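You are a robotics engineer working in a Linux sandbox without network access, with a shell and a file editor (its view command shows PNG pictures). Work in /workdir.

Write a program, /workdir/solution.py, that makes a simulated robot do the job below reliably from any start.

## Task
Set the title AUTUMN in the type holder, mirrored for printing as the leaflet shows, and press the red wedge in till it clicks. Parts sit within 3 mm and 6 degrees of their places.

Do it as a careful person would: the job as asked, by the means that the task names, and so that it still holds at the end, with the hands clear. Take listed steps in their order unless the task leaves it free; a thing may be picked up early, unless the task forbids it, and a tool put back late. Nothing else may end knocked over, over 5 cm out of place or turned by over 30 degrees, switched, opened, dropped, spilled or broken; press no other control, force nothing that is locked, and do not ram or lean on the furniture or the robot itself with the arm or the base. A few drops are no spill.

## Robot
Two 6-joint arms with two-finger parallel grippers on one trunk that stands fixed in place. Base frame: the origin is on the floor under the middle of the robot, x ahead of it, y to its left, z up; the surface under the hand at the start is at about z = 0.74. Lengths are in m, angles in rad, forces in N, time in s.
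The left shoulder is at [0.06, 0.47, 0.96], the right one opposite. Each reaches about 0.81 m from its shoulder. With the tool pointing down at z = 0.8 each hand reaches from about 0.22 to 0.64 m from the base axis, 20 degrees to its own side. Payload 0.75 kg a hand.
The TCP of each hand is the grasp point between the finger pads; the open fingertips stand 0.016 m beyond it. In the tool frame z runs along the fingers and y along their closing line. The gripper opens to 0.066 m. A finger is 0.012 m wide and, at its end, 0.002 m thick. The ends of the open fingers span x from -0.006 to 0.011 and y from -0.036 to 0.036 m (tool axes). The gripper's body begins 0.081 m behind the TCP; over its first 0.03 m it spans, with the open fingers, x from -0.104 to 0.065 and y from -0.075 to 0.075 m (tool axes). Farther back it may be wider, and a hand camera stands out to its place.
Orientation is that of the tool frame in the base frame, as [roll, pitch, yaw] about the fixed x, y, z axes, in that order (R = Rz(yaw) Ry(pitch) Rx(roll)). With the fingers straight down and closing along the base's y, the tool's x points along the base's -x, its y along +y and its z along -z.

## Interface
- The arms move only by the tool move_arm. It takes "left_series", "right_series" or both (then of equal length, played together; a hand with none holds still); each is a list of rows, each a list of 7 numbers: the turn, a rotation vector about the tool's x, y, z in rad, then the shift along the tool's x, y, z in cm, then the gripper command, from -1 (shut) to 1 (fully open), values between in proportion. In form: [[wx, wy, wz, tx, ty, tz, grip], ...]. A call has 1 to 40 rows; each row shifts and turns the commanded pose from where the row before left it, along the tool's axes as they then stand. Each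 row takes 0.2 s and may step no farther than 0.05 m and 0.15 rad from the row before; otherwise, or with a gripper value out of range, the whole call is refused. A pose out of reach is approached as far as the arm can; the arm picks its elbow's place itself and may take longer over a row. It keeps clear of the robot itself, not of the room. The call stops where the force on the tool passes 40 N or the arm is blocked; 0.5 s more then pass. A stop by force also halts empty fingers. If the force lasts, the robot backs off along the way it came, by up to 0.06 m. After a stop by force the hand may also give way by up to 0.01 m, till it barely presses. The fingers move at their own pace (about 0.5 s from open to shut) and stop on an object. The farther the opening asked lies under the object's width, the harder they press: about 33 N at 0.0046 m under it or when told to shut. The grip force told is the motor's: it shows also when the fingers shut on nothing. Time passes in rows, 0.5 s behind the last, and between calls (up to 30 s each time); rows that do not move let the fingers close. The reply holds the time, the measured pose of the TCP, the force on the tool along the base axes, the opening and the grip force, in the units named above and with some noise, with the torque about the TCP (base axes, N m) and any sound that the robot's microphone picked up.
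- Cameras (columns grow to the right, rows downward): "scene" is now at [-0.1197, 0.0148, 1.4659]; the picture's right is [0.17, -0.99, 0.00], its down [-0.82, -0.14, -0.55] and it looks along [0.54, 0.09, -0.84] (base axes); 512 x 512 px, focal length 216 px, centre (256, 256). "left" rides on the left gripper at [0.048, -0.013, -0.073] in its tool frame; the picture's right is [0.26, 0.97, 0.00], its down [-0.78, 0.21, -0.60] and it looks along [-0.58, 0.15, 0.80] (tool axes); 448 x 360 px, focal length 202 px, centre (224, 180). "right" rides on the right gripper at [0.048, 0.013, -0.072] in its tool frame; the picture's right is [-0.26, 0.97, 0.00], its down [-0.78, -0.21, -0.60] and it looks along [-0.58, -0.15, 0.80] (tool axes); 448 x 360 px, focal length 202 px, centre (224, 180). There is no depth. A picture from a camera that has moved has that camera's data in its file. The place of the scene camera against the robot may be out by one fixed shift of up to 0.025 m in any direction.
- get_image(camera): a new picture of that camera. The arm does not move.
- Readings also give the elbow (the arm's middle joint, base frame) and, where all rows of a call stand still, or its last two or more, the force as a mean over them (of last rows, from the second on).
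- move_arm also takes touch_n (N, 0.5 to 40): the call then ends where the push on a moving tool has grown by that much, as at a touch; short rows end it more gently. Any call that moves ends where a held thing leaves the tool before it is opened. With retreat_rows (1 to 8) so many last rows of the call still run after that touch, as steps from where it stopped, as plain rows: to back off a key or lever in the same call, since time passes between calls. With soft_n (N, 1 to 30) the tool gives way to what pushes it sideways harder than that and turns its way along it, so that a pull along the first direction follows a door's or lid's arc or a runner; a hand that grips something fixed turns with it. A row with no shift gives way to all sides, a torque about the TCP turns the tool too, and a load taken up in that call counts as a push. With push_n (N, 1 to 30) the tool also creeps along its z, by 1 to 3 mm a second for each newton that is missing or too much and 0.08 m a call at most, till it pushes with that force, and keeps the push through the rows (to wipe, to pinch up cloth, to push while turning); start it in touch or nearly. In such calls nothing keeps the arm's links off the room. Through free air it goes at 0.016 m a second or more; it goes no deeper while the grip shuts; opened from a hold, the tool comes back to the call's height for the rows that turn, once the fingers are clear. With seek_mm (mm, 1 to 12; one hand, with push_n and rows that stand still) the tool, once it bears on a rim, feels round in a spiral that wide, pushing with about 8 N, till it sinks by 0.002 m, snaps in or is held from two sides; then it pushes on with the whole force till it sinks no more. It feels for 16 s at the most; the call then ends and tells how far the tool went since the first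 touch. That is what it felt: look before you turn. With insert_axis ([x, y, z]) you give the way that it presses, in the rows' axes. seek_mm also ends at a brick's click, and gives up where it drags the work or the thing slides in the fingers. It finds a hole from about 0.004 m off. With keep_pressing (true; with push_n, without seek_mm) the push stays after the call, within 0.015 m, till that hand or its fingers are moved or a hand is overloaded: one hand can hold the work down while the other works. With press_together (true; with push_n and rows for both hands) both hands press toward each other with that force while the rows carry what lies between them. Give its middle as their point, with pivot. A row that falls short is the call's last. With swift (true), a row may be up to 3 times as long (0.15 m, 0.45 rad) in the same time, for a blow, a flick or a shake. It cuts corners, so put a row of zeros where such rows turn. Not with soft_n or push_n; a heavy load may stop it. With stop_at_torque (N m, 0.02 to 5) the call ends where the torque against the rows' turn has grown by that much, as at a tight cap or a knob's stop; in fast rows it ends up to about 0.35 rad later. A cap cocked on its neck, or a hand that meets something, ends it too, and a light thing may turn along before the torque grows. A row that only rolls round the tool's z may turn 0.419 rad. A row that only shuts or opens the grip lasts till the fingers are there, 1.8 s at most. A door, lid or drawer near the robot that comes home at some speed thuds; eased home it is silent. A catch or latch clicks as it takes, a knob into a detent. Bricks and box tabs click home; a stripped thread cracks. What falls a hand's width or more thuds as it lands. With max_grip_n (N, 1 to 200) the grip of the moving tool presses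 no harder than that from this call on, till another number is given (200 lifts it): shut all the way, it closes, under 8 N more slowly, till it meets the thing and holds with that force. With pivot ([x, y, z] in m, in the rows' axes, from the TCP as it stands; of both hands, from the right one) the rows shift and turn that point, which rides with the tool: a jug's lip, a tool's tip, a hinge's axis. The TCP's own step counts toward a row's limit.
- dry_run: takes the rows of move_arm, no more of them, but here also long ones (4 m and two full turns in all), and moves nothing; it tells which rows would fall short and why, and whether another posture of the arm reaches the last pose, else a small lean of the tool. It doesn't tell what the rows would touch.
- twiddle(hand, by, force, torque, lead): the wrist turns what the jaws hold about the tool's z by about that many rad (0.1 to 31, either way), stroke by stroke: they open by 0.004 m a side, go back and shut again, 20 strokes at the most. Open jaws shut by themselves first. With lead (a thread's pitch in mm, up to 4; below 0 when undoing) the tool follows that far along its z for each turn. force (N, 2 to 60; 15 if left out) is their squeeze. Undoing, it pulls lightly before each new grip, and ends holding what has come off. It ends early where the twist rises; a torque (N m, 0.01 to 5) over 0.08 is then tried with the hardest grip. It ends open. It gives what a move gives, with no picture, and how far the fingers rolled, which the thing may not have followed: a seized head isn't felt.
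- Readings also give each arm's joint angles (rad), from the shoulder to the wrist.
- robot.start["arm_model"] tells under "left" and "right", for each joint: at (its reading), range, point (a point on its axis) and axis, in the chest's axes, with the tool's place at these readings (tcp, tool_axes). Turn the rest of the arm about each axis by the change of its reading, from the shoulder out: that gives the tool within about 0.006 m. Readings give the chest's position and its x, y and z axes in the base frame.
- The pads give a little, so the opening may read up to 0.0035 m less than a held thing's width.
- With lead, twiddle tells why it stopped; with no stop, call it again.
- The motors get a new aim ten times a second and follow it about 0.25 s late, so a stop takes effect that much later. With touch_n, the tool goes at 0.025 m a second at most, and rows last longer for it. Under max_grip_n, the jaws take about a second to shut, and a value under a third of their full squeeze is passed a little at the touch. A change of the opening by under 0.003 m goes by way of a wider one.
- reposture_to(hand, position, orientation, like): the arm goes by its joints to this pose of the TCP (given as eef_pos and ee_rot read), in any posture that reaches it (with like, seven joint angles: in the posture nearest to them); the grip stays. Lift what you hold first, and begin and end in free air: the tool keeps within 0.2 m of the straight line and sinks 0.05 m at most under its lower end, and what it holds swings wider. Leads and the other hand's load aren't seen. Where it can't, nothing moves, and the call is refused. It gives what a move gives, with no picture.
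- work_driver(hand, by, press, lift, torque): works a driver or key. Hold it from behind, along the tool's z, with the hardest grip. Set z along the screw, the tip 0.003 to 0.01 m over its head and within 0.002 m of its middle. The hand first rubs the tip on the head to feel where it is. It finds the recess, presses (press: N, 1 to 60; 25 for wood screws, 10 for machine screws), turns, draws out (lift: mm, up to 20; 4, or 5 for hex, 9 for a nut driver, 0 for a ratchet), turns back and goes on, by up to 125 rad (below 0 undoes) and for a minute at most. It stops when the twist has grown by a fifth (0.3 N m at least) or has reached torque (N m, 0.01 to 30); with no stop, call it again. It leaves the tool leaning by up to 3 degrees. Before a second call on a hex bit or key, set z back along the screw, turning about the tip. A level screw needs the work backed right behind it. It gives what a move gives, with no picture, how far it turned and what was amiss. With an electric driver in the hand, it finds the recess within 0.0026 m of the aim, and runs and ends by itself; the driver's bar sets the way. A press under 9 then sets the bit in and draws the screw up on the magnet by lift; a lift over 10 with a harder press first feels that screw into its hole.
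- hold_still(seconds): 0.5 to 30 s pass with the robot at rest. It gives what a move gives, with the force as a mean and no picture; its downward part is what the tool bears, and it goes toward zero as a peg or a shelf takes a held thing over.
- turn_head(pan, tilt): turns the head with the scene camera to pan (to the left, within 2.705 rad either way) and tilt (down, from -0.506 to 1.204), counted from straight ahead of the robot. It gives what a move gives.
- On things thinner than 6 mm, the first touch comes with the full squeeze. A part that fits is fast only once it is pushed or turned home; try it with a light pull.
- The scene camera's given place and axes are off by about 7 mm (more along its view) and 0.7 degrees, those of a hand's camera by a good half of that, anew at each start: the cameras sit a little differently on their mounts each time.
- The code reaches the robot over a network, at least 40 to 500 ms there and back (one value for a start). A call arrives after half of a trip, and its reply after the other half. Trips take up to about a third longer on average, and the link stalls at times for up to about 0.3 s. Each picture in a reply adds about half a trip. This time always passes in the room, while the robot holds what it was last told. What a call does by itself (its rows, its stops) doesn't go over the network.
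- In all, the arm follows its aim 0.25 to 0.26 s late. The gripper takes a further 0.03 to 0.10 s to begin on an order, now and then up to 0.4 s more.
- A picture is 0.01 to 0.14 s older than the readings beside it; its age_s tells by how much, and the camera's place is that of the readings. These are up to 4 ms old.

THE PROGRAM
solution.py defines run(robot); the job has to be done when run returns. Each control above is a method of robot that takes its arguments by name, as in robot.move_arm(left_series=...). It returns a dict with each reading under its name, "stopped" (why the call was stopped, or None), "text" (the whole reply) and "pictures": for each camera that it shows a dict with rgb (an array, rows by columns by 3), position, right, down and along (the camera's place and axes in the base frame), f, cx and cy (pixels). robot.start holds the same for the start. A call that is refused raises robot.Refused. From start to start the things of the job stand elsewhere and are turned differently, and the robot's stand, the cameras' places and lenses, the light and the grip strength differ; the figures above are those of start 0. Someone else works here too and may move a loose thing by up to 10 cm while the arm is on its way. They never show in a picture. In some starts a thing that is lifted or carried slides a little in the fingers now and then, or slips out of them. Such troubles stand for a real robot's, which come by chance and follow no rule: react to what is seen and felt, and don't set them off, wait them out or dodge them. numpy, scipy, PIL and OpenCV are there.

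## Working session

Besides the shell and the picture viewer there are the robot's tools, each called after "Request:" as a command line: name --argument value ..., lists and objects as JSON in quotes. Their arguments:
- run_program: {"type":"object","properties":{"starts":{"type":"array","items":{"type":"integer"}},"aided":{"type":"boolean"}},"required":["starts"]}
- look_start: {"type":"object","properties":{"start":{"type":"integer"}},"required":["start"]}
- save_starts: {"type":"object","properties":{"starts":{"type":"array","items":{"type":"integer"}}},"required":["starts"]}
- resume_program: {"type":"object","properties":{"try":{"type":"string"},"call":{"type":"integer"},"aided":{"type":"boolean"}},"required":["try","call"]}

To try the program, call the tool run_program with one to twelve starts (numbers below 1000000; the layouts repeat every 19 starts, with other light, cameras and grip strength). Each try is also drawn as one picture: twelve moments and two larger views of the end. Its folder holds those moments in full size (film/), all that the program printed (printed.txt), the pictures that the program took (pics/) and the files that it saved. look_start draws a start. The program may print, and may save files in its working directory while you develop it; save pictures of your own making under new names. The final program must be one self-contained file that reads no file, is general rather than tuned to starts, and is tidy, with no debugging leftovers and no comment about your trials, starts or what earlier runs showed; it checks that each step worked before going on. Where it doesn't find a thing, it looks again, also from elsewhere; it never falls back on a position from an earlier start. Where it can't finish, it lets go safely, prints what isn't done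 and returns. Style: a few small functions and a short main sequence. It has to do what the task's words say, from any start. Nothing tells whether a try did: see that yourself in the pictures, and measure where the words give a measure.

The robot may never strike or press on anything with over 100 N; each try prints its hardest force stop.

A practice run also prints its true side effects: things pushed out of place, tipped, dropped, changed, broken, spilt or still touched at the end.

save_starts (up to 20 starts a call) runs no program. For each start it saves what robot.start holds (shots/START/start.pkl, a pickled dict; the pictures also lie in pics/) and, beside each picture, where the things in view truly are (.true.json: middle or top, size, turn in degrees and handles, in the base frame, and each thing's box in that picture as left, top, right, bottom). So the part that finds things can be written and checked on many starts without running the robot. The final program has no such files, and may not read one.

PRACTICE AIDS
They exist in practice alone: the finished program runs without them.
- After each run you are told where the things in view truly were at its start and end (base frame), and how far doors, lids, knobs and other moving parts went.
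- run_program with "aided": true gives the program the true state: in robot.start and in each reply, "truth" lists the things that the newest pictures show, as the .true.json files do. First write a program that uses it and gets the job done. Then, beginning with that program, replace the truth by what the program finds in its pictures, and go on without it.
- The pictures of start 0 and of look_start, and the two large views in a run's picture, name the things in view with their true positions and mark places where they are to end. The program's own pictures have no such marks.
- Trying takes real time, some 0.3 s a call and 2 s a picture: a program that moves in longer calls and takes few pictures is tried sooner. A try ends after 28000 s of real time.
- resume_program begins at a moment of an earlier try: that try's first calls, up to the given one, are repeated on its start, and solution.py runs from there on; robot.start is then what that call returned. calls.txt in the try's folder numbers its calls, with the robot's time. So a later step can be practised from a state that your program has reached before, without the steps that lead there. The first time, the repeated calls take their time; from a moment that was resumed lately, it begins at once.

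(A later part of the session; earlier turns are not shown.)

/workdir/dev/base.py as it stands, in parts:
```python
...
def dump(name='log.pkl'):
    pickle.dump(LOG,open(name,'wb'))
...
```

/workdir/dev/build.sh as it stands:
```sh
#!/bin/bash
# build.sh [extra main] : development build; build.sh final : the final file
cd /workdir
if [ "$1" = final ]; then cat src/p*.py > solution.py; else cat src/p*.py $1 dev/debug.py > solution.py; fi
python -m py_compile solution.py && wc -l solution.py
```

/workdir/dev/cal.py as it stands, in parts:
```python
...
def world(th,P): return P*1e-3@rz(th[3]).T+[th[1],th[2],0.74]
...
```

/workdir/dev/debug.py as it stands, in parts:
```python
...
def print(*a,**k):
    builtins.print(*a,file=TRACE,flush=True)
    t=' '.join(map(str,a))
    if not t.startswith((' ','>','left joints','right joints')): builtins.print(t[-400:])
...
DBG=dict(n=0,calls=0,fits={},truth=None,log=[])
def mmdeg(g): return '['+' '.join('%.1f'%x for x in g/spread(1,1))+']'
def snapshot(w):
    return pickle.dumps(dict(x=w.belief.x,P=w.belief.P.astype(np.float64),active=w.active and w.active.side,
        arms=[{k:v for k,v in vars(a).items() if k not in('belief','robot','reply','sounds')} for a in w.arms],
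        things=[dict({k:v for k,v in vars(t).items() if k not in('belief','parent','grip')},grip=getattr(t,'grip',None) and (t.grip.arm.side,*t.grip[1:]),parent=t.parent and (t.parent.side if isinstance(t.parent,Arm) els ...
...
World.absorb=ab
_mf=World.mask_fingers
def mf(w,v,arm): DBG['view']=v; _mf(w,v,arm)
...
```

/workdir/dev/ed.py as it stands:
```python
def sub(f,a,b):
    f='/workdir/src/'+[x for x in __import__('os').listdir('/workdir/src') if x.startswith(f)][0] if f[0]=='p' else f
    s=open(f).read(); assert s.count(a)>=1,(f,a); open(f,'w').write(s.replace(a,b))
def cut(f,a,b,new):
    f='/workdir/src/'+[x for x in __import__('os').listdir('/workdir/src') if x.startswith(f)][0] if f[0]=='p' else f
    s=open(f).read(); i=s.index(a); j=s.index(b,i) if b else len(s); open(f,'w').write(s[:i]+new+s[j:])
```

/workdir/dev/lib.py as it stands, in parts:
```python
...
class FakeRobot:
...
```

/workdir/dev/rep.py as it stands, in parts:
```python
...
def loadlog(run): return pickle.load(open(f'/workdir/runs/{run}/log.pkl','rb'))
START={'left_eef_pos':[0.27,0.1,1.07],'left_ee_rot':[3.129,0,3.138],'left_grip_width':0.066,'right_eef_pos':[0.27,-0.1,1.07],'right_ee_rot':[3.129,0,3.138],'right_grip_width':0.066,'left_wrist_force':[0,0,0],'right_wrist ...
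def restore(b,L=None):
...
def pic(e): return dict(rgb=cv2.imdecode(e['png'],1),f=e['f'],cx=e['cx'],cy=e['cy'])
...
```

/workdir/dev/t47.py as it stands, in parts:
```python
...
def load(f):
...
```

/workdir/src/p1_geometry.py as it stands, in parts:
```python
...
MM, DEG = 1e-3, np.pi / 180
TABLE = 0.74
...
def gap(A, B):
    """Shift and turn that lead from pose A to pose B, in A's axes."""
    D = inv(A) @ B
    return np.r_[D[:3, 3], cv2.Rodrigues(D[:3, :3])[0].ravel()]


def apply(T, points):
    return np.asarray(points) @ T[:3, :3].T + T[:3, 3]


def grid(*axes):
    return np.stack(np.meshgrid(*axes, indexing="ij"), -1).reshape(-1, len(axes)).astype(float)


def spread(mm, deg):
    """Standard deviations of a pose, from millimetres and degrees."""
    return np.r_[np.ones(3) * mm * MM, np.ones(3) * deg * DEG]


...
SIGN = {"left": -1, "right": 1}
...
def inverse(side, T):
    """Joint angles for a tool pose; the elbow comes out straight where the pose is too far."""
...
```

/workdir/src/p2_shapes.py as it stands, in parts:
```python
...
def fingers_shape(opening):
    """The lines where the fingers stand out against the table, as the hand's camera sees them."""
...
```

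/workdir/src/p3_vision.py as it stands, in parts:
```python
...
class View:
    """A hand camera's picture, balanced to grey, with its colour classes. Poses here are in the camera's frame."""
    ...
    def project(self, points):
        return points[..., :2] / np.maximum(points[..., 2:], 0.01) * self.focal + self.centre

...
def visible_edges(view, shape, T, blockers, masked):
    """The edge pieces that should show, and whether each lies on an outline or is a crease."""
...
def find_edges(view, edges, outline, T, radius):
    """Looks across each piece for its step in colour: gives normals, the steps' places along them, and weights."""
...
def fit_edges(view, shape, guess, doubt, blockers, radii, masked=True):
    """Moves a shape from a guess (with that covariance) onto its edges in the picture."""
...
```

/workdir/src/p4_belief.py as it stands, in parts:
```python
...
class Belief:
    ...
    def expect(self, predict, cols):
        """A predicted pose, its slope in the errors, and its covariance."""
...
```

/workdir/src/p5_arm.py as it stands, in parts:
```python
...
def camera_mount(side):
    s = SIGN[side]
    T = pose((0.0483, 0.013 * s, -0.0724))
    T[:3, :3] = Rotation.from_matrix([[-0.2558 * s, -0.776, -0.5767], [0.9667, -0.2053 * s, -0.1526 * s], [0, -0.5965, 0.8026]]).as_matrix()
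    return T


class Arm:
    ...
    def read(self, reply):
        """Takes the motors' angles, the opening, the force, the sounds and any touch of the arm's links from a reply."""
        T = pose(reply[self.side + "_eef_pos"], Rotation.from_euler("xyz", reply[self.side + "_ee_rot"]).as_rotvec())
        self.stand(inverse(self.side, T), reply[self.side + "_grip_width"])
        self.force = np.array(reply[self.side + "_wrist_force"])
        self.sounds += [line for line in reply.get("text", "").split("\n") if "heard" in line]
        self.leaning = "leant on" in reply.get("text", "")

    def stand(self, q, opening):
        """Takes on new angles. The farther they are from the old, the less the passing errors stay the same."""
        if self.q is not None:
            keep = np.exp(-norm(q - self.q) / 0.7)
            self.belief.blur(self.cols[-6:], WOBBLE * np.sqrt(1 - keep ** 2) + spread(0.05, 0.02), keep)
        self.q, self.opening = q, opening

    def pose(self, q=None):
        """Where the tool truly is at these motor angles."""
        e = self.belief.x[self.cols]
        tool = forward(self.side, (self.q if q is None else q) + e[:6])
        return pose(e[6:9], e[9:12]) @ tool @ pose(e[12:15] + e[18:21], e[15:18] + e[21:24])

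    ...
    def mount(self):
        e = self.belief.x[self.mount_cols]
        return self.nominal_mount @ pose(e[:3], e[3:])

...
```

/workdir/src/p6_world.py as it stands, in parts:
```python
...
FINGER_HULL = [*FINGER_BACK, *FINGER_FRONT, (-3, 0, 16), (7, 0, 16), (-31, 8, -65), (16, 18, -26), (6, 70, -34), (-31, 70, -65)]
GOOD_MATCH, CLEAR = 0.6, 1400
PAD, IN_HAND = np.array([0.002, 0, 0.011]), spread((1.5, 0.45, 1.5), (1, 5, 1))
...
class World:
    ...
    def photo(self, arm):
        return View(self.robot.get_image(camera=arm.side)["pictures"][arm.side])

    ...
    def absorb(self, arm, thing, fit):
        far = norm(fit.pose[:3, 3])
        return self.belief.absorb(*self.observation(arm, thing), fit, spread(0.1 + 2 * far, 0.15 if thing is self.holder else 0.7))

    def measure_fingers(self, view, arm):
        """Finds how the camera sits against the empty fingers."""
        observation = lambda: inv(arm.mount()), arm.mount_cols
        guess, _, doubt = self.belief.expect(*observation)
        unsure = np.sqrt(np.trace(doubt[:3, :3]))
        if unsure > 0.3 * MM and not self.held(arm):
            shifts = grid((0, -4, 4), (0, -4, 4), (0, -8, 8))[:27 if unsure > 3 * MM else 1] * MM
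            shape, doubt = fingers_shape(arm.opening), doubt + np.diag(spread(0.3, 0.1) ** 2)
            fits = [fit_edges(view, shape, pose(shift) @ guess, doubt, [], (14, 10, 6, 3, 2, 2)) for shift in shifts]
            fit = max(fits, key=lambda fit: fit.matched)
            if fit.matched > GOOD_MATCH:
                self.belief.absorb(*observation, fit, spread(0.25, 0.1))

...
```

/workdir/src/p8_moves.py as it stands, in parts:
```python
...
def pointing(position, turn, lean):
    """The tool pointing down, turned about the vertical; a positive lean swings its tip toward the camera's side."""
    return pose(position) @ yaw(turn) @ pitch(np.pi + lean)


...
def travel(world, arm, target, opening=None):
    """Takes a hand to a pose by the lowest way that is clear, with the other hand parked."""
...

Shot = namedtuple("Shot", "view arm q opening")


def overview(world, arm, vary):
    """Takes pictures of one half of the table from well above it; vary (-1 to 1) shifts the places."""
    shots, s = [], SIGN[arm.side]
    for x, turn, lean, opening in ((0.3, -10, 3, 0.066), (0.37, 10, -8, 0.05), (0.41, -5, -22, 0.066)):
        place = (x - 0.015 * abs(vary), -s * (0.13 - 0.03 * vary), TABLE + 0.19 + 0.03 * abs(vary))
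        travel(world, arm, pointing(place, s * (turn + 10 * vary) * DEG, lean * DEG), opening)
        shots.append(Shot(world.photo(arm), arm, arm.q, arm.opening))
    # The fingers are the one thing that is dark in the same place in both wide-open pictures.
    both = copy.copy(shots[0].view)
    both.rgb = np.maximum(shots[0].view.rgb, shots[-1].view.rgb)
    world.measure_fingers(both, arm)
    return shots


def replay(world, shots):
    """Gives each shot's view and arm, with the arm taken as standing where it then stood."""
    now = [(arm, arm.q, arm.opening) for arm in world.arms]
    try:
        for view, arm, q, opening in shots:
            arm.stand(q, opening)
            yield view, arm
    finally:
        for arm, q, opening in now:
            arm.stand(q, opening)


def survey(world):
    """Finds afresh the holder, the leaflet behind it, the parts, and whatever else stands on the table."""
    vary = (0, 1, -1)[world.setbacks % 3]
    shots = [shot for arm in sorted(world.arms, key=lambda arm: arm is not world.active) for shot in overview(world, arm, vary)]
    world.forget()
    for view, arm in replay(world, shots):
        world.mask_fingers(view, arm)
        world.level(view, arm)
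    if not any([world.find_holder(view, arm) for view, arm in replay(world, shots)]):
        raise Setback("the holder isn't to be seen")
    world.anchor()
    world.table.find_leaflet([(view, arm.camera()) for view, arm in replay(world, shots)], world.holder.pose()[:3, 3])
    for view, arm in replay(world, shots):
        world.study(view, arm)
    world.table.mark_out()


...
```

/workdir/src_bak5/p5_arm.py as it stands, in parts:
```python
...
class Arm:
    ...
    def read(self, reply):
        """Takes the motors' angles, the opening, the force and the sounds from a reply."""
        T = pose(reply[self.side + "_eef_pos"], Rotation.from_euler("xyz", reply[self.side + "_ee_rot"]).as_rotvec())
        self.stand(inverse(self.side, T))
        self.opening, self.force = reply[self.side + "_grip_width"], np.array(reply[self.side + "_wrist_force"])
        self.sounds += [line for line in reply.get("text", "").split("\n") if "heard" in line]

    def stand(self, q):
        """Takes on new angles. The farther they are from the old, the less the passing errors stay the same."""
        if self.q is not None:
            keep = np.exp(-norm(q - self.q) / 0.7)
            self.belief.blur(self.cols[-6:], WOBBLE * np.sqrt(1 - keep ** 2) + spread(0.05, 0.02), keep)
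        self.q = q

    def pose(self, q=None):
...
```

View /workdir/pics/a.png

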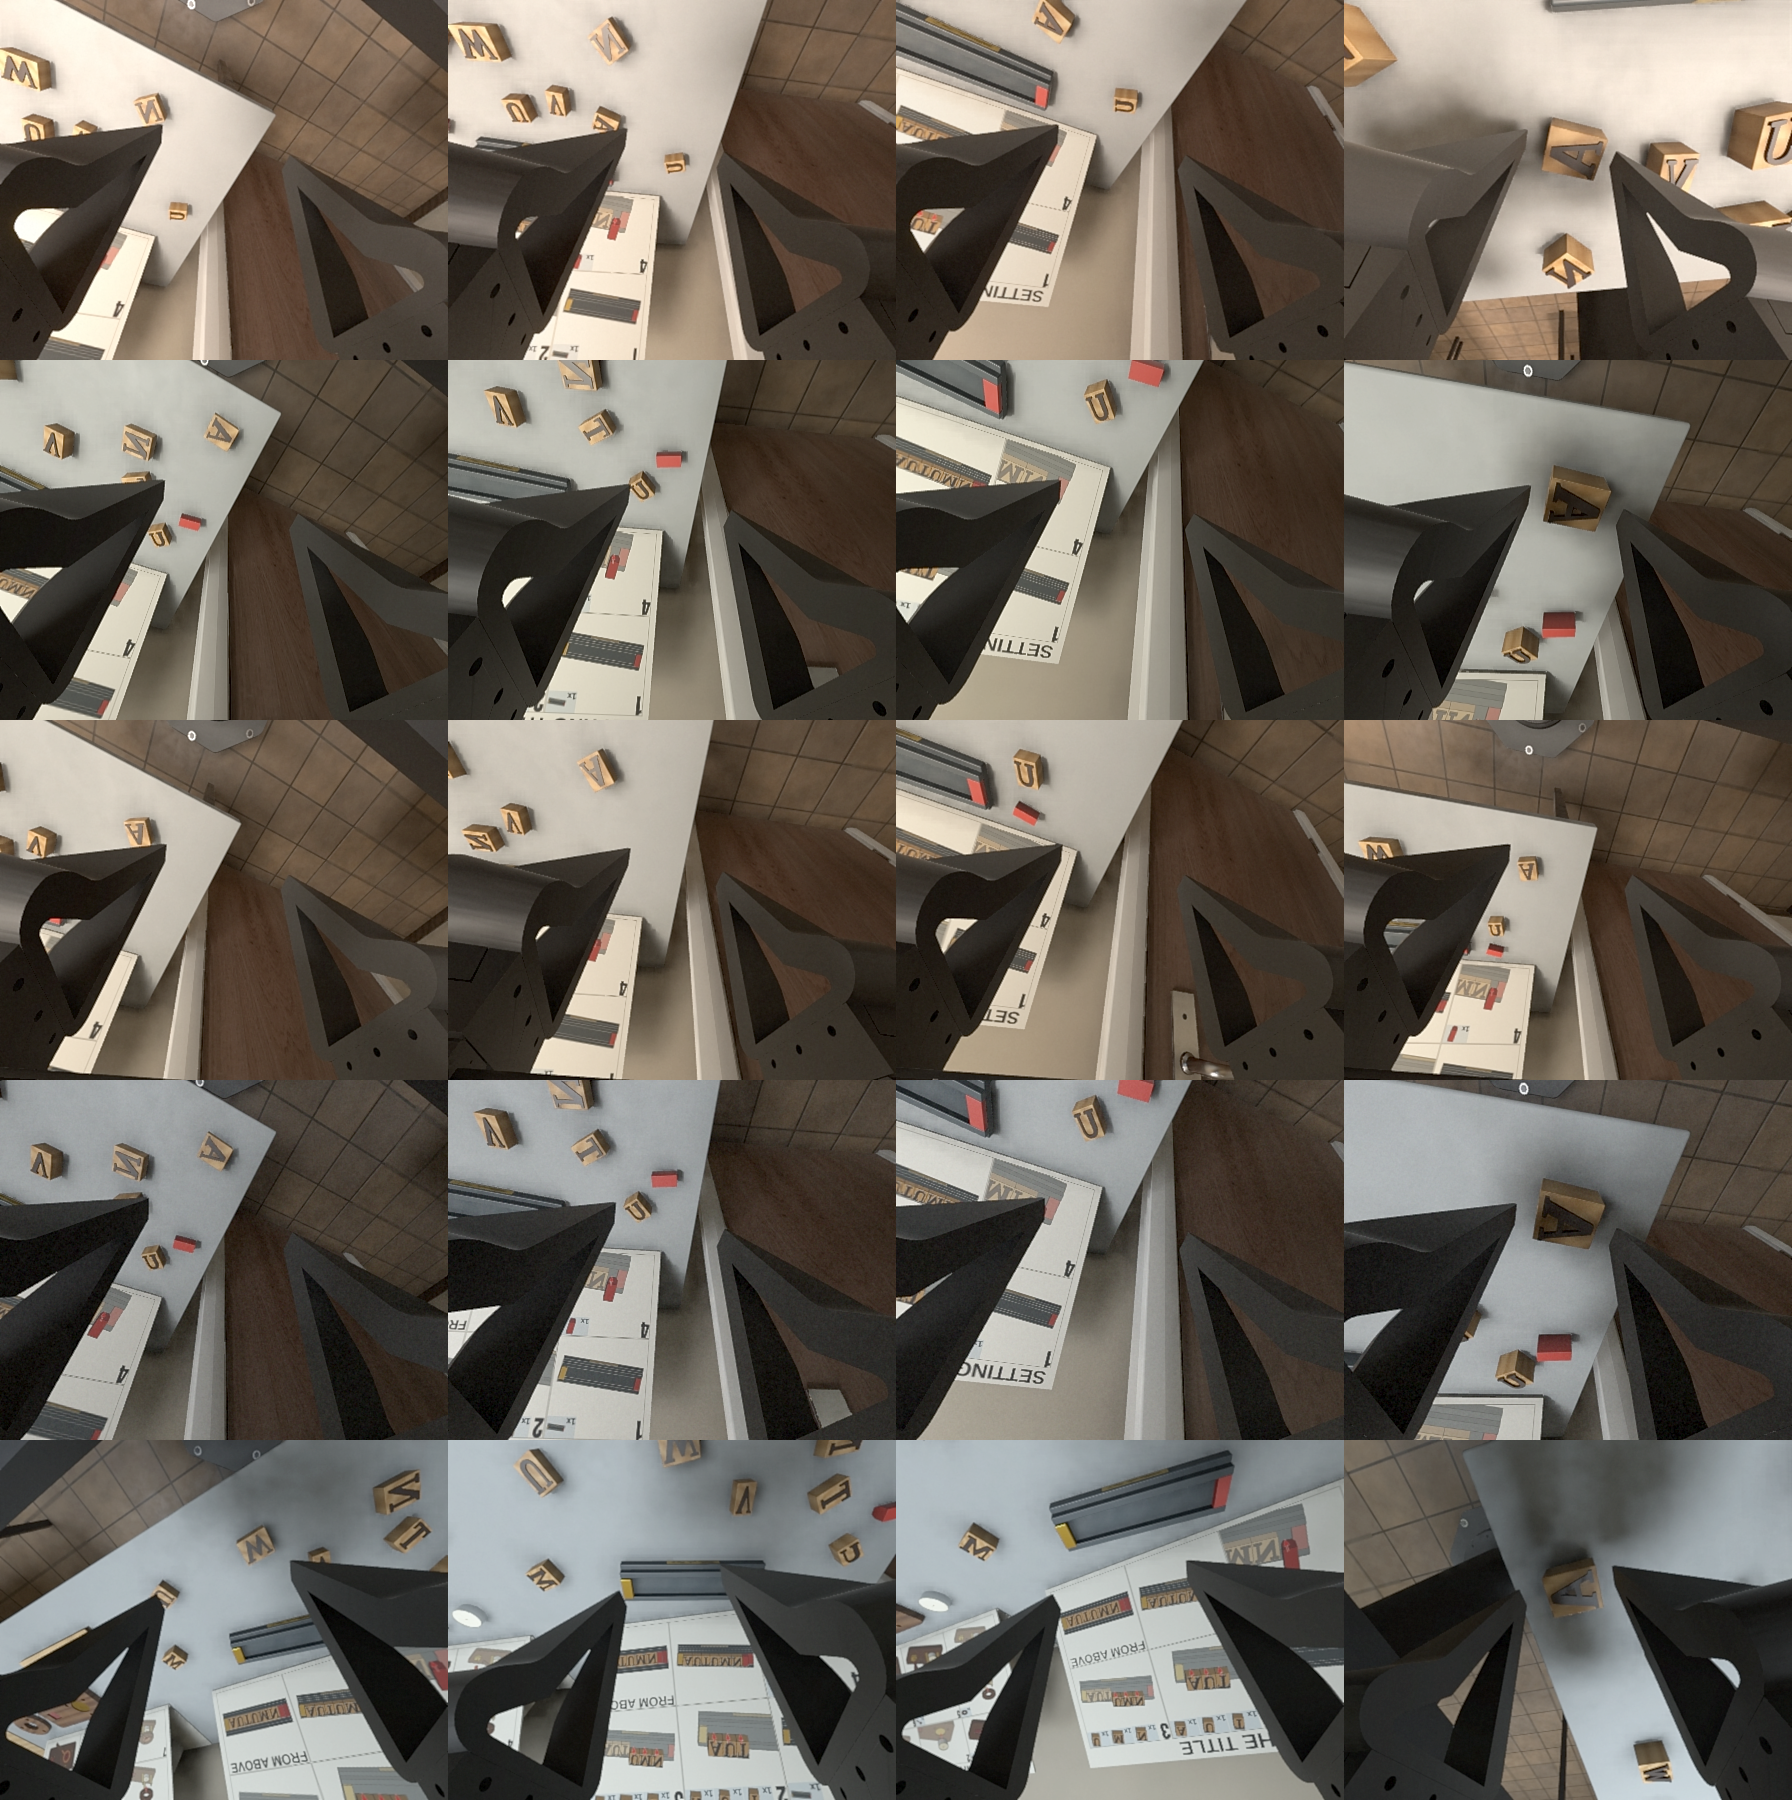

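```bash
cd /workdir; cat > dev/t70.py <<'EOF'
# best fit from scratch in single pictures: matched against error
exec(open('/workdir/dev/rep.py').read())
data=pickle.load(open('dev/fingers.pkl','rb')); ref=pickle.load(open('dev/fingers_ref.pkl','rb'))
from multiprocessing import Pool
def job(k):
    d=data[k]; nominal=camera_mount(k[1]); views=[(View(pic(p)),fingers_shape(p['opening'])) for p in d['pics'][:10]]
    both=copy.copy(views[0][0]); both.rgb=np.maximum(views[0][0].rgb,views[2][0].rgb); views.insert(0,(both,views[0][1]))
    true=inv(nominal@pose(ref[k][:3],ref[k][3:])); w=World(FakeRobot(START)); arm=w.arms[k[1]=='right']
    guess,_,doubt=w.belief.expect(lambda: inv(arm.mount()),arm.mount_cols); doubt=doubt+np.diag(spread(0.3,0.1)**2); out=[]
    for j,(v,s) in enumerate(views):
        f=max([fit_edges(v,s,pose(sh)@guess,doubt,[],(14,10,6,3,2,2)) for sh in grid((0,-4,4),(0,-4,4),(0,-8,8))*MM],key=lambda f:f.matched)
        out.append((k,j,f.matched,norm(gap(true,f.pose)[:3])*1e3))
    return out
with Pool(2) as P: R=sum(P.map(job,list(data)),[])
pickle.dump(R,open('dev/t70.pkl','wb'))
for lo,hi in ((0,.6),(.6,.7),(.7,.75),(.75,.8),(.8,.85),(.85,.9),(.9,1.1)):
    e=np.array([r[3] for r in R if lo<=r[2]<hi]); print(lo,hi,len(e),'wrong>1.5',(e>1.5).sum(),'>3',(e>3).sum(),np.sort(e)[-6:].round(1))
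print([(r[0],r[1],round(r[2],2),round(r[3],1)) for r in R if r[2]>0.75 and r[3]>2])
for s in('left','right'): print(s,np.sort([r[2] for r in R if r[1]==0 and r[0][1]==s]).round(2))
EOF
time python dev/t70.py | sed 's/np.float64//g'
```

```text
0 0.6 73 wrong>1.5 20 >3 17 [12.3 12.6 13.3 13.3 16.4 17.2]
0.6 0.7 138 wrong>1.5 44 >3 40 [12.5 12.5 12.5 12.6 12.7 13. ]
0.7 0.75 52 wrong>1.5 3 >3 1 [1.  1.3 1.4 2.6 2.8 5.3]
0.75 0.8 56 wrong>1.5 1 >3 1 [0.5 0.6 0.6 0.6 1.  7.1]
0.8 0.85 90 wrong>1.5 3 >3 3 [0.6 0.7 0.7 6.  6.5 7.2]
0.85 0.9 115 wrong>1.5 6 >3 6 [6.6 7.  7.1 7.3 7.6 7.8]
0.9 1.1 575 wrong>1.5 0 >3 0 [0.6 0.6 0.7 0.7 0.7 1.4]
[(('14', 'right'), 9, (0.89), (6.6)), (('4', 'left'), 6, (0.76), (7.1)), (('767678', 'left'), 5, (0.88), (7.1)), (('2007', 'right'), 6, (0.88), (7.3)), (('2008', 'right'), 3, (0.88), (7.6)), (('2008', 'right'), 7, (0.81), (6.0)), (('2008', 'right'), 9, (0.85), (7.0)), (('2012', 'right'), 2, (0.82), (7.2)), (('2014', 'right'), 10, (0.88), (7.8)), (('2028', 'left'), 2, (0.84), (6.5))]
left [0.6  0.61 0.61 0.66 0.66 0.67 0.68 0.69 0.69 0.7  0.7  0.7  0.72 0.72 0.77 0.79 0.83 0.86 0.89 0.91 0.92 0.95 0.96 1.   1.   1.   1.   1.   1.   1.   1.   1.   1.   1.   1.   1.   1.   1.   1.
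 1.   1.   1.   1.   1.   1.   1.   1.   1.   1.   1.   1.  ]
right [0.92 0.96 1.   1.   1.   1.   1.   1.   1.   1.   1.   1.   1.   1.   1.   1.   1.   1.   1.   1.   1.   1.   1.   1.   1.   1.   1.   1.   1.   1.   1.   1.   1.   1.   1.   1.   1.   1.   1.
 1.   1.   1.   1.   1.   1.   1.   1.   1.   1.   1.   1.  ]
real	1m47.013s
user	3m9.439s
sys	0m1.323s
```

```bash
cd /workdir; cp -r src src_bak8; python - <<'EOF'
exec(open('dev/ed.py').read())
sub('p6','GOOD_MATCH, CLEAR = 0.6, 1400','GOOD_MATCH, FULL_MATCH, CLEAR = 0.6, 0.9, 1400')
sub('p6','''        """Finds how the camera sits against the empty fingers."""''','''        """Finds how the camera sits against the empty fingers. Their whole outline has to show: their cut-outs can mislead."""''')
sub('p6','''            if fit.matched > GOOD_MATCH:
                self.belief.absorb(*observation, fit''','''            if fit.matched > FULL_MATCH:
                self.belief.absorb(*observation, fit''')
cut('p8','def overview(world, arm, vary):','def replay(','''def overview(world, arm, vary):
    """Takes pictures of one half of the table and of its middle from well above; vary (-1 to 1) shifts the places."""
    shots, s = [], SIGN[arm.side]
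    for x, y, turn, lean in ((0.3, 0.13, -10, 3), (0.37, 0.13, 10, -8), (0.41, 0.13, -5, -22), (0.33, -0.01, 0, -5)):
        place = (x - 0.015 * abs(vary), -s * (y - 0.03 * vary), TABLE + 0.19 + 0.03 * abs(vary))
        travel(world, arm, pointing(place, s * (turn + 10 * vary) * DEG, lean * DEG), 0.066)
        shots.append(Shot(world.photo(arm), arm, arm.q, arm.opening))
    # The fingers are the one thing that is dark in the same place in all these pictures.
    blend = copy.copy(shots[0].view)
    blend.rgb = np.max([shot.view.rgb for shot in shots], axis=0)
    world.measure_fingers(blend, arm)
    return shots


''')
EOF
cat dev/ed.py; diff -r src src_bak8
```

```text
def sub(f,a,b):
    f='/workdir/src/'+[x for x in __import__('os').listdir('/workdir/src') if x.startswith(f)][0] if f[0]=='p' else f
    s=open(f).read(); assert s.count(a)>=1,(f,a); open(f,'w').write(s.replace(a,b))
def cut(f,a,b,new):
    f='/workdir/src/'+[x for x in __import__('os').listdir('/workdir/src') if x.startswith(f)][0] if f[0]=='p' else f
    s=open(f).read(); i=s.index(a); j=s.index(b,i) if b else len(s); open(f,'w').write(s[:i]+new+s[j:])
diff -r src/p6_world.py src_bak8/p6_world.py
4c4
< GOOD_MATCH, FULL_MATCH, CLEAR = 0.6, 0.9, 1400
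---
> GOOD_MATCH, CLEAR = 0.6, 1400
132c132
<         """Finds how the camera sits against the empty fingers. Their whole outline has to show: their cut-outs can mislead."""
---
>         """Finds how the camera sits against the empty fingers."""
141c141
<             if fit.matched > FULL_MATCH:
---
>             if fit.matched > GOOD_MATCH:
diff -r src/p8_moves.py src_bak8/p8_moves.py
67c67
<     """Takes pictures of one half of the table and of its middle from well above; vary (-1 to 1) shifts the places."""
---
>     """Takes pictures of one half of the table from well above it; vary (-1 to 1) shifts the places."""
69,71c69,71
<     for x, y, turn, lean in ((0.3, 0.13, -10, 3), (0.37, 0.13, 10, -8), (0.41, 0.13, -5, -22), (0.33, -0.01, 0, -5)):
<         place = (x - 0.015 * abs(vary), -s * (y - 0.03 * vary), TABLE + 0.19 + 0.03 * abs(vary))
<         travel(world, arm, pointing(place, s * (turn + 10 * vary) * DEG, lean * DEG), 0.066)
---
>     for x, turn, lean, opening in ((0.3, -10, 3, 0.066), (0.37, 10, -8, 0.05), (0.41, -5, -22, 0.066)):
>         place = (x - 0.015 * abs(vary), -s * (0.13 - 0.03 * vary), TABLE + 0.19 + 0.03 * abs(vary))
>         travel(world, arm, pointing(place, s * (turn + 10 * vary) * DEG, lean * DEG), opening)
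73,76c73,76
<     # The fingers are the one thing that is dark in the same place in all these pictures.
<     blend = copy.copy(shots[0].view)
<     blend.rgb = np.max([shot.view.rgb for shot in shots], axis=0)
<     world.measure_fingers(blend, arm)
---
>     # The fingers are the one thing that is dark in the same place in both wide-open pictures.
>     both = copy.copy(shots[0].view)
>     both.rgb = np.maximum(shots[0].view.rgb, shots[-1].view.rgb)
>     world.measure_fingers(both, arm)
```

```bash
cd /workdir; python - <<'EOF'
exec(open('dev/ed.py').read())
sub('p5','''        self.stand(inverse(self.side, T), reply[self.side + "_grip_width"])
        self.force = np.array(reply[self.side + "_wrist_force"])''','''        self.stand(inverse(self.side, T))
        self.opening, self.force = reply[self.side + "_grip_width"], np.array(reply[self.side + "_wrist_force"])''')
sub('p5','def stand(self, q, opening):','def stand(self, q):')
sub('p5','        self.q, self.opening = q, opening\n','        self.q = q\n')
sub('p8','"view arm q opening"','"view arm q"')
sub('p8','Shot(world.photo(arm), arm, arm.q, arm.opening)','Shot(world.photo(arm), arm, arm.q)')
cut('p8','    now = [(arm, arm.q, arm.opening)','def survey','''    now = [(arm, arm.q) for arm in world.arms]
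    try:
        for view, arm, q in shots:
            arm.stand(q)
            yield view, arm
    finally:
        for arm, q in now:
            arm.stand(q)


''')
s=open('dev/debug.py').read()
s=s.replace("_mf=World.mask_fingers","""_me=World.measure_fingers
def me(w,v,arm):
    x=w.belief.x[arm.mount_cols].copy(); wide=np.trace(w.belief.P[np.ix_(arm.mount_cols[:3],arm.mount_cols[:3])])>(3*MM)**2; _me(w,v,arm)
    if wide: print('fingers',arm.side,'call',DBG['calls'],mmdeg(w.belief.x[arm.mount_cols]),'measured' if np.any(x!=w.belief.x[arm.mount_cols]) else 'NOT MEASURED')
World.measure_fingers=me
_mf=World.mask_fingers""")
open('dev/debug.py','w').write(s)
EOF
grep -n "stand(" src/*.py; dev/build.sh
```

```text
src/p5_arm.py:40:        self.stand(inverse(self.side, T))
src/p5_arm.py:45:    def stand(self, q):
src/p8_moves.py:85:            arm.stand(q)
src/p8_moves.py:89:            arm.stand(q)
1690 solution.py
```

Request:
run_program --starts '[655802,2022,2003,1022,2010,18998]' --aided true

```text
start 655802: the program ran to its end; ended at 779 s after 419 calls; force stops 0; side effects: none; picture: runs/032_start655802/film.png
truly, at the start (base frame, m): type holder middle [0.539, -0.045, 0.753], turned -94.0 degrees; letter-a type block middle [0.452, 0.051, 0.752], turned -21.0 degrees; letter-u type block middle [0.447, -0.057, 0.752], turned -85.0 degrees; letter-t type block middle [0.553, -0.239, 0.752], turned 165.0 degrees; letter-u type block middle [0.513, 0.151, 0.752], turned -163.0 degrees; letter-m type block middle [0.377, -0.125, 0.752], turned -133.0 degrees; letter-n type block middle [0.36, 0.065, 0.752], turned 128.0 degrees; locking wedge middle [0.489, -0.18, 0.75], turned -127.0 degrees; letter-w type block middle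 [0.376, -0.067, 0.752], turned -86.0 degrees; letter-v type block middle [0.431, -0.005, 0.752], turned -95.0 degrees; door lever middle [0.656, 0.411, 1.021], turned to -0.0 degrees (shut 0.0, open 40.0); stove pillar middle [0.396, -0.381, 0.773], turned -90.0 degrees; stove pillar middle [0.396, -0.427, 0.773], turned -90.0 degrees; pillar rack middle [0.396, -0.45, 0.746], turned -90.0 degrees; stove pillar middle [0.396, -0.473, 0.773], turned -90.0 degrees; type leaflet middle [0.695, -0.079, 0.873], turned -91.0 degrees
truly, at the end (base frame, m): type holder middle [0.539, -0.045, 0.753], turned -93.0 degrees; letter-a type block middle [0.535, -0.115, 0.766], turned -93.0 degrees; letter-u type block middle [0.536, -0.091, 0.766], turned -93.0 degrees; letter-t type block middle [0.537, -0.069, 0.766], turned -93.0 degrees; letter-u type block middle [0.539, -0.048, 0.766], turned -93.0 degrees; letter-m type block middle [0.54, -0.021, 0.766], turned -93.0 degrees; letter-n type block middle [0.543, 0.01, 0.766], turned -93.0 degrees; locking wedge middle [0.543, 0.031, 0.764], turned 87.0 degrees; stove pillar middle [0.396, -0.381, 0.773], turned -90.0 degrees; stove pillar middle [0.396, -0.427, 0.773], turned -90.0 degrees; stove pillar middle [0.396, -0.473, 0.773], turned -90.0 degrees; pillar rack middle [0.396, -0.45, 0.746], turned -90.0 degrees; seal handle middle [0.396, -0.519, 0.777], turned -90.0 degrees; tealight middle [0.536, -0.425, 0.747], turned -90.0 degrees; square seal head middle [0.411, -0.6, 0.75], turned -78.0 degrees; letter-w type block middle [0.376, -0.067, 0.752], turned -86.0 degrees
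truly, parts that move: door lever turns from 0 (shut) to 40 (open) degrees: -0 at the start, -0 to -0 on the way, -0 at the end
fingers left call 9 [-0.8 1.1 -5.2 -0.2 -0.0 0.3] measured
fingers right call 18 [2.3 0.5 -3.7 -0.1 0.0 0.0] measured
!! call 383 ['heard: snap']
!! call 388 ['heard: pop']
!! call 407 ['heard: snap']
AUTUMN is set and the wedge has clicked in.
latched True row AUTUMNw done: calls 419 looks 87 real 842s

start 2022: the program ran to its end; ended at 693 s after 343 calls; force stops 0; side effects: none; picture: runs/032_start2022/film.png
truly, at the start (base frame, m): type holder middle [0.479, -0.117, 0.753], turned -99.0 degrees; letter-a type block middle [0.294, 0.111, 0.752], turned -6.0 degrees; letter-u type block middle [0.33, -0.254, 0.752], turned -68.0 degrees; letter-t type block middle [0.392, 0.037, 0.752], turned 29.0 degrees; letter-u type block middle [0.462, 0.084, 0.752], turned 126.0 degrees; letter-m type block middle [0.436, -0.313, 0.752], turned 16.0 degrees; letter-n type block middle [0.343, 0.03, 0.752], turned 1.0 degrees; locking wedge middle [0.42, 0.117, 0.75], turned -174.0 degrees; letter-v type block middle [0.381, -0.055, 0.752], turned -95.0 degrees; letter-w type block middle [0.326, -0.117, 0.752], turned -86.0 degrees; door lever middle [0.606, 0.361, 1.021], turned to -0.0 degrees (shut 0.0, open 40.0); stove pillar middle [0.346, -0.431, 0.773], turned -90.0 degrees; type leaflet middle [0.645, -0.095, 0.873], turned -90.0 degrees; stove pillar middle [0.346, -0.477, 0.773], turned -90.0 degrees
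truly, at the end (base frame, m): type holder middle [0.479, -0.117, 0.753], turned -99.0 degrees; letter-a type block middle [0.468, -0.187, 0.766], turned -99.0 degrees; letter-u type block middle [0.471, -0.163, 0.766], turned -99.0 degrees; letter-t type block middle [0.475, -0.141, 0.766], turned -99.0 degrees; letter-u type block middle [0.478, -0.12, 0.766], turned -99.0 degrees; letter-m type block middle [0.483, -0.093, 0.766], turned -99.0 degrees; letter-n type block middle [0.487, -0.064, 0.766], turned -99.0 degrees; locking wedge middle [0.491, -0.042, 0.764], turned 81.0 degrees; stove pillar middle [0.346, -0.431, 0.773], turned -90.0 degrees; stove pillar middle [0.346, -0.477, 0.773], turned -90.0 degrees; stove pillar middle [0.346, -0.523, 0.773], turned -90.0 degrees; pillar rack middle [0.346, -0.5, 0.746], turned -90.0 degrees; seal handle middle [0.346, -0.569, 0.777], turned -90.0 degrees; tealight middle [0.486, -0.475, 0.747], turned -90.0 degrees; letter-w type block middle [0.326, -0.117, 0.752], turned -86.0 degrees; door lever middle [0.606, 0.361, 1.021], turned to -0.0 degrees (shut 0.0, open 40.0)
truly, parts that move: door lever turns from 0 (shut) to 40 (open) degrees: -0 at the start, -0 to -0 on the way, -0 at the end; door turns from 0 (shut) to 100 (open) degrees: 0 at the start, 0 to 0 on the way, 0 at the end
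fingers left call 9 [-2.9 1.9 -0.4 -0.1 -0.1 -0.1] measured
fingers right call 18 [-3.2 -0.3 -7.8 -0.1 -0.1 0.1] measured
Setback: the wedge isn't where it was.
!! call 338 ['heard: snap']
AUTUMN is set and the wedge has clicked in.
latched True row AUTUMNw done: calls 343 looks 81 real 736s

start 2003: the program ran to its end; ended at 665 s after 370 calls; force stops 0; side effects: none; picture: runs/032_start2003/film.png
truly, at the start (base frame, m): type holder middle [0.479, -0.117, 0.753], turned -99.0 degrees; letter-a type block middle [0.294, 0.111, 0.752], turned -6.0 degrees; letter-u type block middle [0.33, -0.254, 0.752], turned -68.0 degrees; letter-t type block middle [0.392, 0.037, 0.752], turned 29.0 degrees; letter-u type block middle [0.462, 0.084, 0.752], turned 126.0 degrees; letter-m type block middle [0.436, -0.313, 0.752], turned 16.0 degrees; letter-n type block middle [0.343, 0.03, 0.752], turned 1.0 degrees; locking wedge middle [0.42, 0.117, 0.75], turned -174.0 degrees; letter-w type block middle [0.326, -0.117, 0.752], turned -86.0 degrees; letter-v type block middle [0.381, -0.055, 0.752], turned -95.0 degrees; stove pillar middle [0.346, -0.431, 0.773], turned -90.0 degrees; type leaflet middle [0.645, -0.095, 0.873], turned -90.0 degrees; stove pillar middle [0.346, -0.477, 0.773], turned -90.0 degrees
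truly, at the end (base frame, m): type holder middle [0.479, -0.117, 0.753], turned -99.0 degrees; letter-a type block middle [0.468, -0.187, 0.766], turned -99.0 degrees; letter-u type block middle [0.471, -0.163, 0.766], turned -99.0 degrees; letter-t type block middle [0.475, -0.141, 0.766], turned -99.0 degrees; letter-u type block middle [0.479, -0.12, 0.766], turned -99.0 degrees; letter-m type block middle [0.483, -0.093, 0.766], turned -99.0 degrees; letter-n type block middle [0.487, -0.064, 0.766], turned -99.0 degrees; locking wedge middle [0.491, -0.042, 0.764], turned 80.0 degrees; stove pillar middle [0.346, -0.431, 0.773], turned -90.0 degrees; stove pillar middle [0.346, -0.477, 0.773], turned -90.0 degrees; stove pillar middle [0.346, -0.523, 0.773], turned -90.0 degrees; pillar rack middle [0.346, -0.5, 0.746], turned -90.0 degrees; seal handle middle [0.346, -0.569, 0.777], turned -90.0 degrees; letter-w type block middle [0.326, -0.117, 0.752], turned -86.0 degrees; tealight middle [0.486, -0.475, 0.747], turned -90.0 degrees; door lever middle [0.606, 0.361, 1.021], turned to -0.0 degrees (shut 0.0, open 40.0)
truly, parts that move: door turns from 0 (shut) to 100 (open) degrees: 0 at the start, 0 to 0 on the way, 0 at the end; door lever turns from 0 (shut) to 40 (open) degrees: -0 at the start, -0 to -0 on the way, -0 at the end
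fingers left call 9 [1.4 1.4 5.9 -0.0 0.1 0.3] measured
fingers right call 18 [0.0 1.7 -0.5 -0.0 -0.1 0.2] measured
!! call 362 ['heard: snap']
AUTUMN is set and the wedge has clicked in.
latched True row AUTUMNw done: calls 370 looks 79 real 744s

start 1022: the program ran to its end; ended at 734 s after 427 calls; force stops 0; side effects: none; picture: runs/032_start1022/film.png
truly, at the start (base frame, m): type holder middle [0.54, -0.119, 0.753], turned -89.0 degrees; letter-a type block middle [0.364, 0.052, 0.752], turned -61.0 degrees; letter-u type block middle [0.487, -0.318, 0.752], turned -120.0 degrees; letter-t type block middle [0.427, -0.28, 0.752], turned 60.0 degrees; letter-u type block middle [0.491, 0.03, 0.752], turned 99.0 degrees; letter-m type block middle [0.363, -0.334, 0.752], turned -143.0 degrees; letter-n type block middle [0.463, -0.108, 0.752], turned 0.0 degrees; locking wedge middle [0.553, 0.026, 0.75], turned -15.0 degrees; letter-v type block middle [0.431, -0.055, 0.752], turned -95.0 degrees; letter-w type block middle [0.376, -0.117, 0.752], turned -86.0 degrees; stove pillar middle [0.396, -0.431, 0.773], turned -90.0 degrees; stove pillar middle [0.396, -0.477, 0.773], turned -90.0 degrees; stove pillar middle [0.396, -0.523, 0.773], turned -90.0 degrees; pillar rack middle [0.396, -0.5, 0.746], turned -90.0 degrees; type leaflet middle [0.693, -0.107, 0.873], turned -91.0 degrees; tealight middle [0.536, -0.475, 0.747], turned -90.0 degrees
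truly, at the end (base frame, m): type holder middle [0.54, -0.119, 0.753], turned -89.0 degrees; letter-a type block middle [0.541, -0.189, 0.766], turned -89.0 degrees; letter-u type block middle [0.54, -0.165, 0.766], turned -89.0 degrees; letter-t type block middle [0.54, -0.143, 0.766], turned -89.0 degrees; letter-u type block middle [0.539, -0.121, 0.766], turned -90.0 degrees; letter-m type block middle [0.539, -0.094, 0.766], turned -90.0 degrees; letter-n type block middle [0.539, -0.065, 0.766], turned -90.0 degrees; locking wedge middle [0.539, -0.043, 0.764], turned 91.0 degrees; stove pillar middle [0.396, -0.431, 0.773], turned -90.0 degrees; stove pillar middle [0.396, -0.477, 0.773], turned -90.0 degrees; pillar rack middle [0.396, -0.5, 0.746], turned -90.0 degrees; seal handle middle [0.396, -0.569, 0.777], turned -90.0 degrees; letter-w type block middle [0.376, -0.117, 0.752], turned -86.0 degrees; tealight middle [0.536, -0.475, 0.747], turned -90.0 degrees; door lever middle [0.656, 0.361, 1.021], turned to -0.0 degrees (shut 0.0, open 40.0); square seal head middle [0.411, -0.65, 0.75], turned -78.0 degrees
truly, parts that move: door lever turns from 0 (shut) to 40 (open) degrees: -0 at the start, -0 to -0 on the way, -0 at the end
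fingers left call 9 [0.0 0.0 0.0 0.0 0.0 0.0] NOT MEASURED
fingers right call 18 [-0.6 -0.8 4.3 -0.0 -0.1 0.2] measured
fingers left call 18 [0.0 0.0 0.0 0.0 0.0 0.0] NOT MEASURED
fingers left call 18 [0.0 0.0 0.0 0.0 0.0 0.0] NOT MEASURED
fingers left call 18 [-0.0 0.4 -3.4 -0.0 0.0 -0.0] measured
fingers left call 18 [-0.0 0.4 -3.4 -0.0 0.0 -0.0] NOT MEASURED
Setback: the A isn't where it was.
fingers left call 38 [-1.7 2.7 -9.3 0.1 0.2 -0.1] measured
!! call 398 ['heard: snap']
!! call 399 ['heard: pop']
!! call 419 ['heard: snap']
AUTUMN is set and the wedge has clicked in.
latched True row AUTUMNw done: calls 427 looks 92 real 855s

start 2010: the program ran to its end; ended at 592 s after 331 calls; force stops 0; side effects: none; picture: runs/032_start2010/film.png
truly, at the start (base frame, m): type holder middle [0.54, -0.118, 0.753], turned -89.0 degrees; letter-a type block middle [0.364, 0.052, 0.752], turned -61.0 degrees; letter-u type block middle [0.487, -0.317, 0.752], turned -120.0 degrees; letter-t type block middle [0.428, -0.28, 0.752], turned 60.0 degrees; letter-u type block middle [0.491, 0.03, 0.752], turned 99.0 degrees; letter-m type block middle [0.363, -0.334, 0.752], turned -143.0 degrees; letter-n type block middle [0.463, -0.108, 0.752], turned 0.0 degrees; locking wedge middle [0.553, 0.026, 0.75], turned -15.0 degrees; letter-w type block middle [0.376, -0.117, 0.752], turned -86.0 degrees; stove pillar middle [0.396, -0.431, 0.773], turned -90.0 degrees; letter-v type block middle [0.431, -0.055, 0.752], turned -95.0 degrees; stove pillar middle [0.396, -0.477, 0.773], turned -90.0 degrees; stove pillar middle [0.396, -0.523, 0.773], turned -90.0 degrees; pillar rack middle [0.396, -0.5, 0.746], turned -90.0 degrees; seal handle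 middle [0.396, -0.569, 0.777], turned -90.0 degrees; tealight middle [0.536, -0.475, 0.747], turned -90.0 degrees
truly, at the end (base frame, m): type holder middle [0.54, -0.118, 0.753], turned -89.0 degrees; letter-a type block middle [0.54, -0.189, 0.766], turned -89.0 degrees; letter-u type block middle [0.54, -0.165, 0.766], turned -89.0 degrees; letter-t type block middle [0.54, -0.143, 0.766], turned -89.0 degrees; letter-u type block middle [0.539, -0.121, 0.766], turned -89.0 degrees; letter-m type block middle [0.54, -0.094, 0.766], turned -89.0 degrees; letter-n type block middle [0.539, -0.064, 0.766], turned -89.0 degrees; locking wedge middle [0.539, -0.043, 0.764], turned 92.0 degrees; stove pillar middle [0.396, -0.431, 0.773], turned -90.0 degrees; stove pillar middle [0.396, -0.477, 0.773], turned -90.0 degrees; pillar rack middle [0.396, -0.5, 0.746], turned -90.0 degrees; seal handle middle [0.396, -0.569, 0.777], turned -90.0 degrees; letter-w type block middle [0.376, -0.117, 0.752], turned -86.0 degrees; tealight middle [0.536, -0.475, 0.747], turned -90.0 degrees; square seal head middle [0.411, -0.65, 0.75], turned -78.0 degrees; door lever middle [0.656, 0.362, 1.021], turned to -0.0 degrees (shut 0.0, open 40.0)
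truly, parts that move: door lever turns from 0 (shut) to 40 (open) degrees: -0 at the start, -0 to -0 on the way, -0 at the end
fingers left call 9 [0.0 0.0 0.0 0.0 0.0 0.0] NOT MEASURED
fingers right call 18 [-3.1 -4.9 -2.7 0.1 -0.1 0.1] measured
fingers left call 18 [0.0 0.0 0.0 0.0 0.0 0.0] NOT MEASURED
fingers left call 18 [0.0 0.0 0.0 0.0 0.0 0.0] NOT MEASURED
fingers left call 18 [0.0 0.0 -0.1 0.0 0.0 0.0] measured
fingers left call 18 [0.0 0.0 -0.1 0.0 0.0 0.0] NOT MEASURED
fingers left call 113 [-0.2 -1.9 0.6 0.1 0.2 0.0] measured
!! call 325 ['heard: snap']
AUTUMN is set and the wedge has clicked in.
latched True row AUTUMNw done: calls 331 looks 73 real 659s

start 18998: the program ran to its end; ended at 971 s after 418 calls; force stops 0; side effects: none; picture: runs/032_start18998/film.png
truly, at the start (base frame, m): type holder middle [0.539, -0.045, 0.753], turned -94.0 degrees; letter-a type block middle [0.452, 0.051, 0.752], turned -21.0 degrees; letter-u type block middle [0.447, -0.057, 0.752], turned -85.0 degrees; letter-t type block middle [0.553, -0.239, 0.752], turned 165.0 degrees; letter-u type block middle [0.513, 0.151, 0.752], turned -163.0 degrees; letter-m type block middle [0.377, -0.125, 0.752], turned -133.0 degrees; letter-n type block middle [0.36, 0.065, 0.752], turned 128.0 degrees; locking wedge middle [0.489, -0.18, 0.75], turned -127.0 degrees; letter-v type block middle [0.431, -0.005, 0.752], turned -95.0 degrees; letter-w type block middle [0.376, -0.067, 0.752], turned -86.0 degrees; stove pillar middle [0.396, -0.381, 0.773], turned -90.0 degrees
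truly, at the end (base frame, m): type holder middle [0.539, -0.045, 0.753], turned -94.0 degrees; letter-a type block middle [0.535, -0.116, 0.766], turned -94.0 degrees; letter-u type block middle [0.536, -0.092, 0.766], turned -94.0 degrees; letter-t type block middle [0.538, -0.07, 0.766], turned -94.0 degrees; letter-u type block middle [0.539, -0.048, 0.766], turned -94.0 degrees; letter-m type block middle [0.541, -0.021, 0.766], turned -94.0 degrees; letter-n type block middle [0.543, 0.008, 0.766], turned -94.0 degrees; locking wedge middle [0.544, 0.03, 0.764], turned 87.0 degrees; stove pillar middle [0.396, -0.381, 0.773], turned -90.0 degrees; stove pillar middle [0.396, -0.427, 0.773], turned -90.0 degrees; stove pillar middle [0.396, -0.473, 0.773], turned -90.0 degrees; pillar rack middle [0.396, -0.45, 0.746], turned -90.0 degrees; seal handle middle [0.396, -0.519, 0.777], turned -90.0 degrees; tealight middle [0.536, -0.425, 0.747], turned -90.0 degrees; square seal head middle [0.411, -0.6, 0.75], turned -78.0 degrees; letter-w type block middle [0.376, -0.067, 0.752], turned -86.0 degrees
fingers left call 9 [0.6 4.8 -9.6 -0.2 0.1 -0.5] measured
fingers right call 18 [-1.9 1.3 -1.2 -0.1 -0.3 0.3] measured
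!! call 406 ['heard: snap']
AUTUMN is set and the wedge has clicked in.
latched True row AUTUMNw done: calls 418 looks 91 real 1027s
```

```bash
cd /workdir; cat > dev/t71.py <<'EOF'
exec(open('/workdir/dev/rep.py').read())
rows=[]
for run in sys.argv[1:]:
    L=loadlog(run); es=L['log'][:4]; w=restore(L['end']); arm=w.arms[0]; vs=[View(pic(e)) for e in es]
    b=copy.copy(vs[0]); b.rgb=np.max([v.rgb for v in vs],0)
    s=fingers_shape(0.066); f=fit_edges(b,s,inv(arm.mount()),np.diag(spread(2,0.4)**2),[],(3,2,2))
    o=cv2.resize(np.clip(b.rgb,0,255).astype(np.uint8),None,fx=2,fy=2,interpolation=cv2.INTER_CUBIC)
    ed,ol=visible_edges(b,s,f.pose,[],True); n,pl,wt=find_edges(b,ed,ol,f.pose,2); px=b.project(apply(f.pose,ed[:,:2].mean(1))); miss=pl-(px*n).sum(1)
    for q,m,k in zip(px,miss,wt): cv2.circle(o,tuple(int(x) for x in ((q+.5)*2-.5)*16),28,(0,255,0) if abs(m)<0.9 and k>0 else (255,0,0),-1,cv2.LINE_AA,4)
    print(run,f.matched,f.count,wt.round(1),miss.round(1))
    rows.append(np.hstack([cv2.resize(np.clip(vs[3].rgb,0,255).astype(np.uint8),None,fx=2,fy=2),o]))
cv2.imwrite('pics/a.png',np.vstack(rows)[...,::-1])
EOF
python dev/t71.py 032_start1022 032_start2010
```

```text
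032_start1022 0.8302354784132 44 [ 1.   1.   1.   1.   1.   1.   1.   1.   1.   1.   1.   1.   1.   1.   1.   1.   1.   1.   1.   1.   1.   1.   1.   1.   1.   1.   0.   0.   0.  -0.   0.   0.7  0.7  0.8  1.   1.   0.8  0.4  0.4
  0.4  0.5  0.5  1.   1. ] [-0.  -0.1 -0.1 -0.   0.   0.1  0.1  0.1  0.   0.1 -0.  -0.   0.  -0.  -0.   0.  -0.1  0.   0.   0.  -0.  -0.2 -0.   0.   0.   0.1 -0.  -0.   0.   0.   0.   1.6  0.8  0.1  0.1  0.   0.1  0.1  0.1
  0.1  0.1  0.1 -0.2 -0.1]
032_start2010 0.7737826434714293 44 [1.  1.  1.  1.  1.  1.  1.  1.  1.  1.  1.  1.  1.  1.  1.  1.  1.  1.  1.  1.  1.  1.  1.  1.  0.7 0.  0.  0.  0.  0.  0.  0.7 0.7 0.8 1.  0.8 0.5 0.5 0.4 0.3 0.5 0.5 1.  1. ] [-0.1 -0.1 -0.   0.1  0.1  0.1 -0.   0.   0.1 -0.   0.1  0.2 -0.   0.1  0.1  0.   0.   0.   0.  -0.  -0.2 -0.2  0.1  0.   0.4  0.  -0.  -0.   0.   0.  -0.   1.9  1.   0.3  0.1  0.1  0.2  0.3  0.4
  0.2 -0.   0.1 -0.3 -0.3]
```

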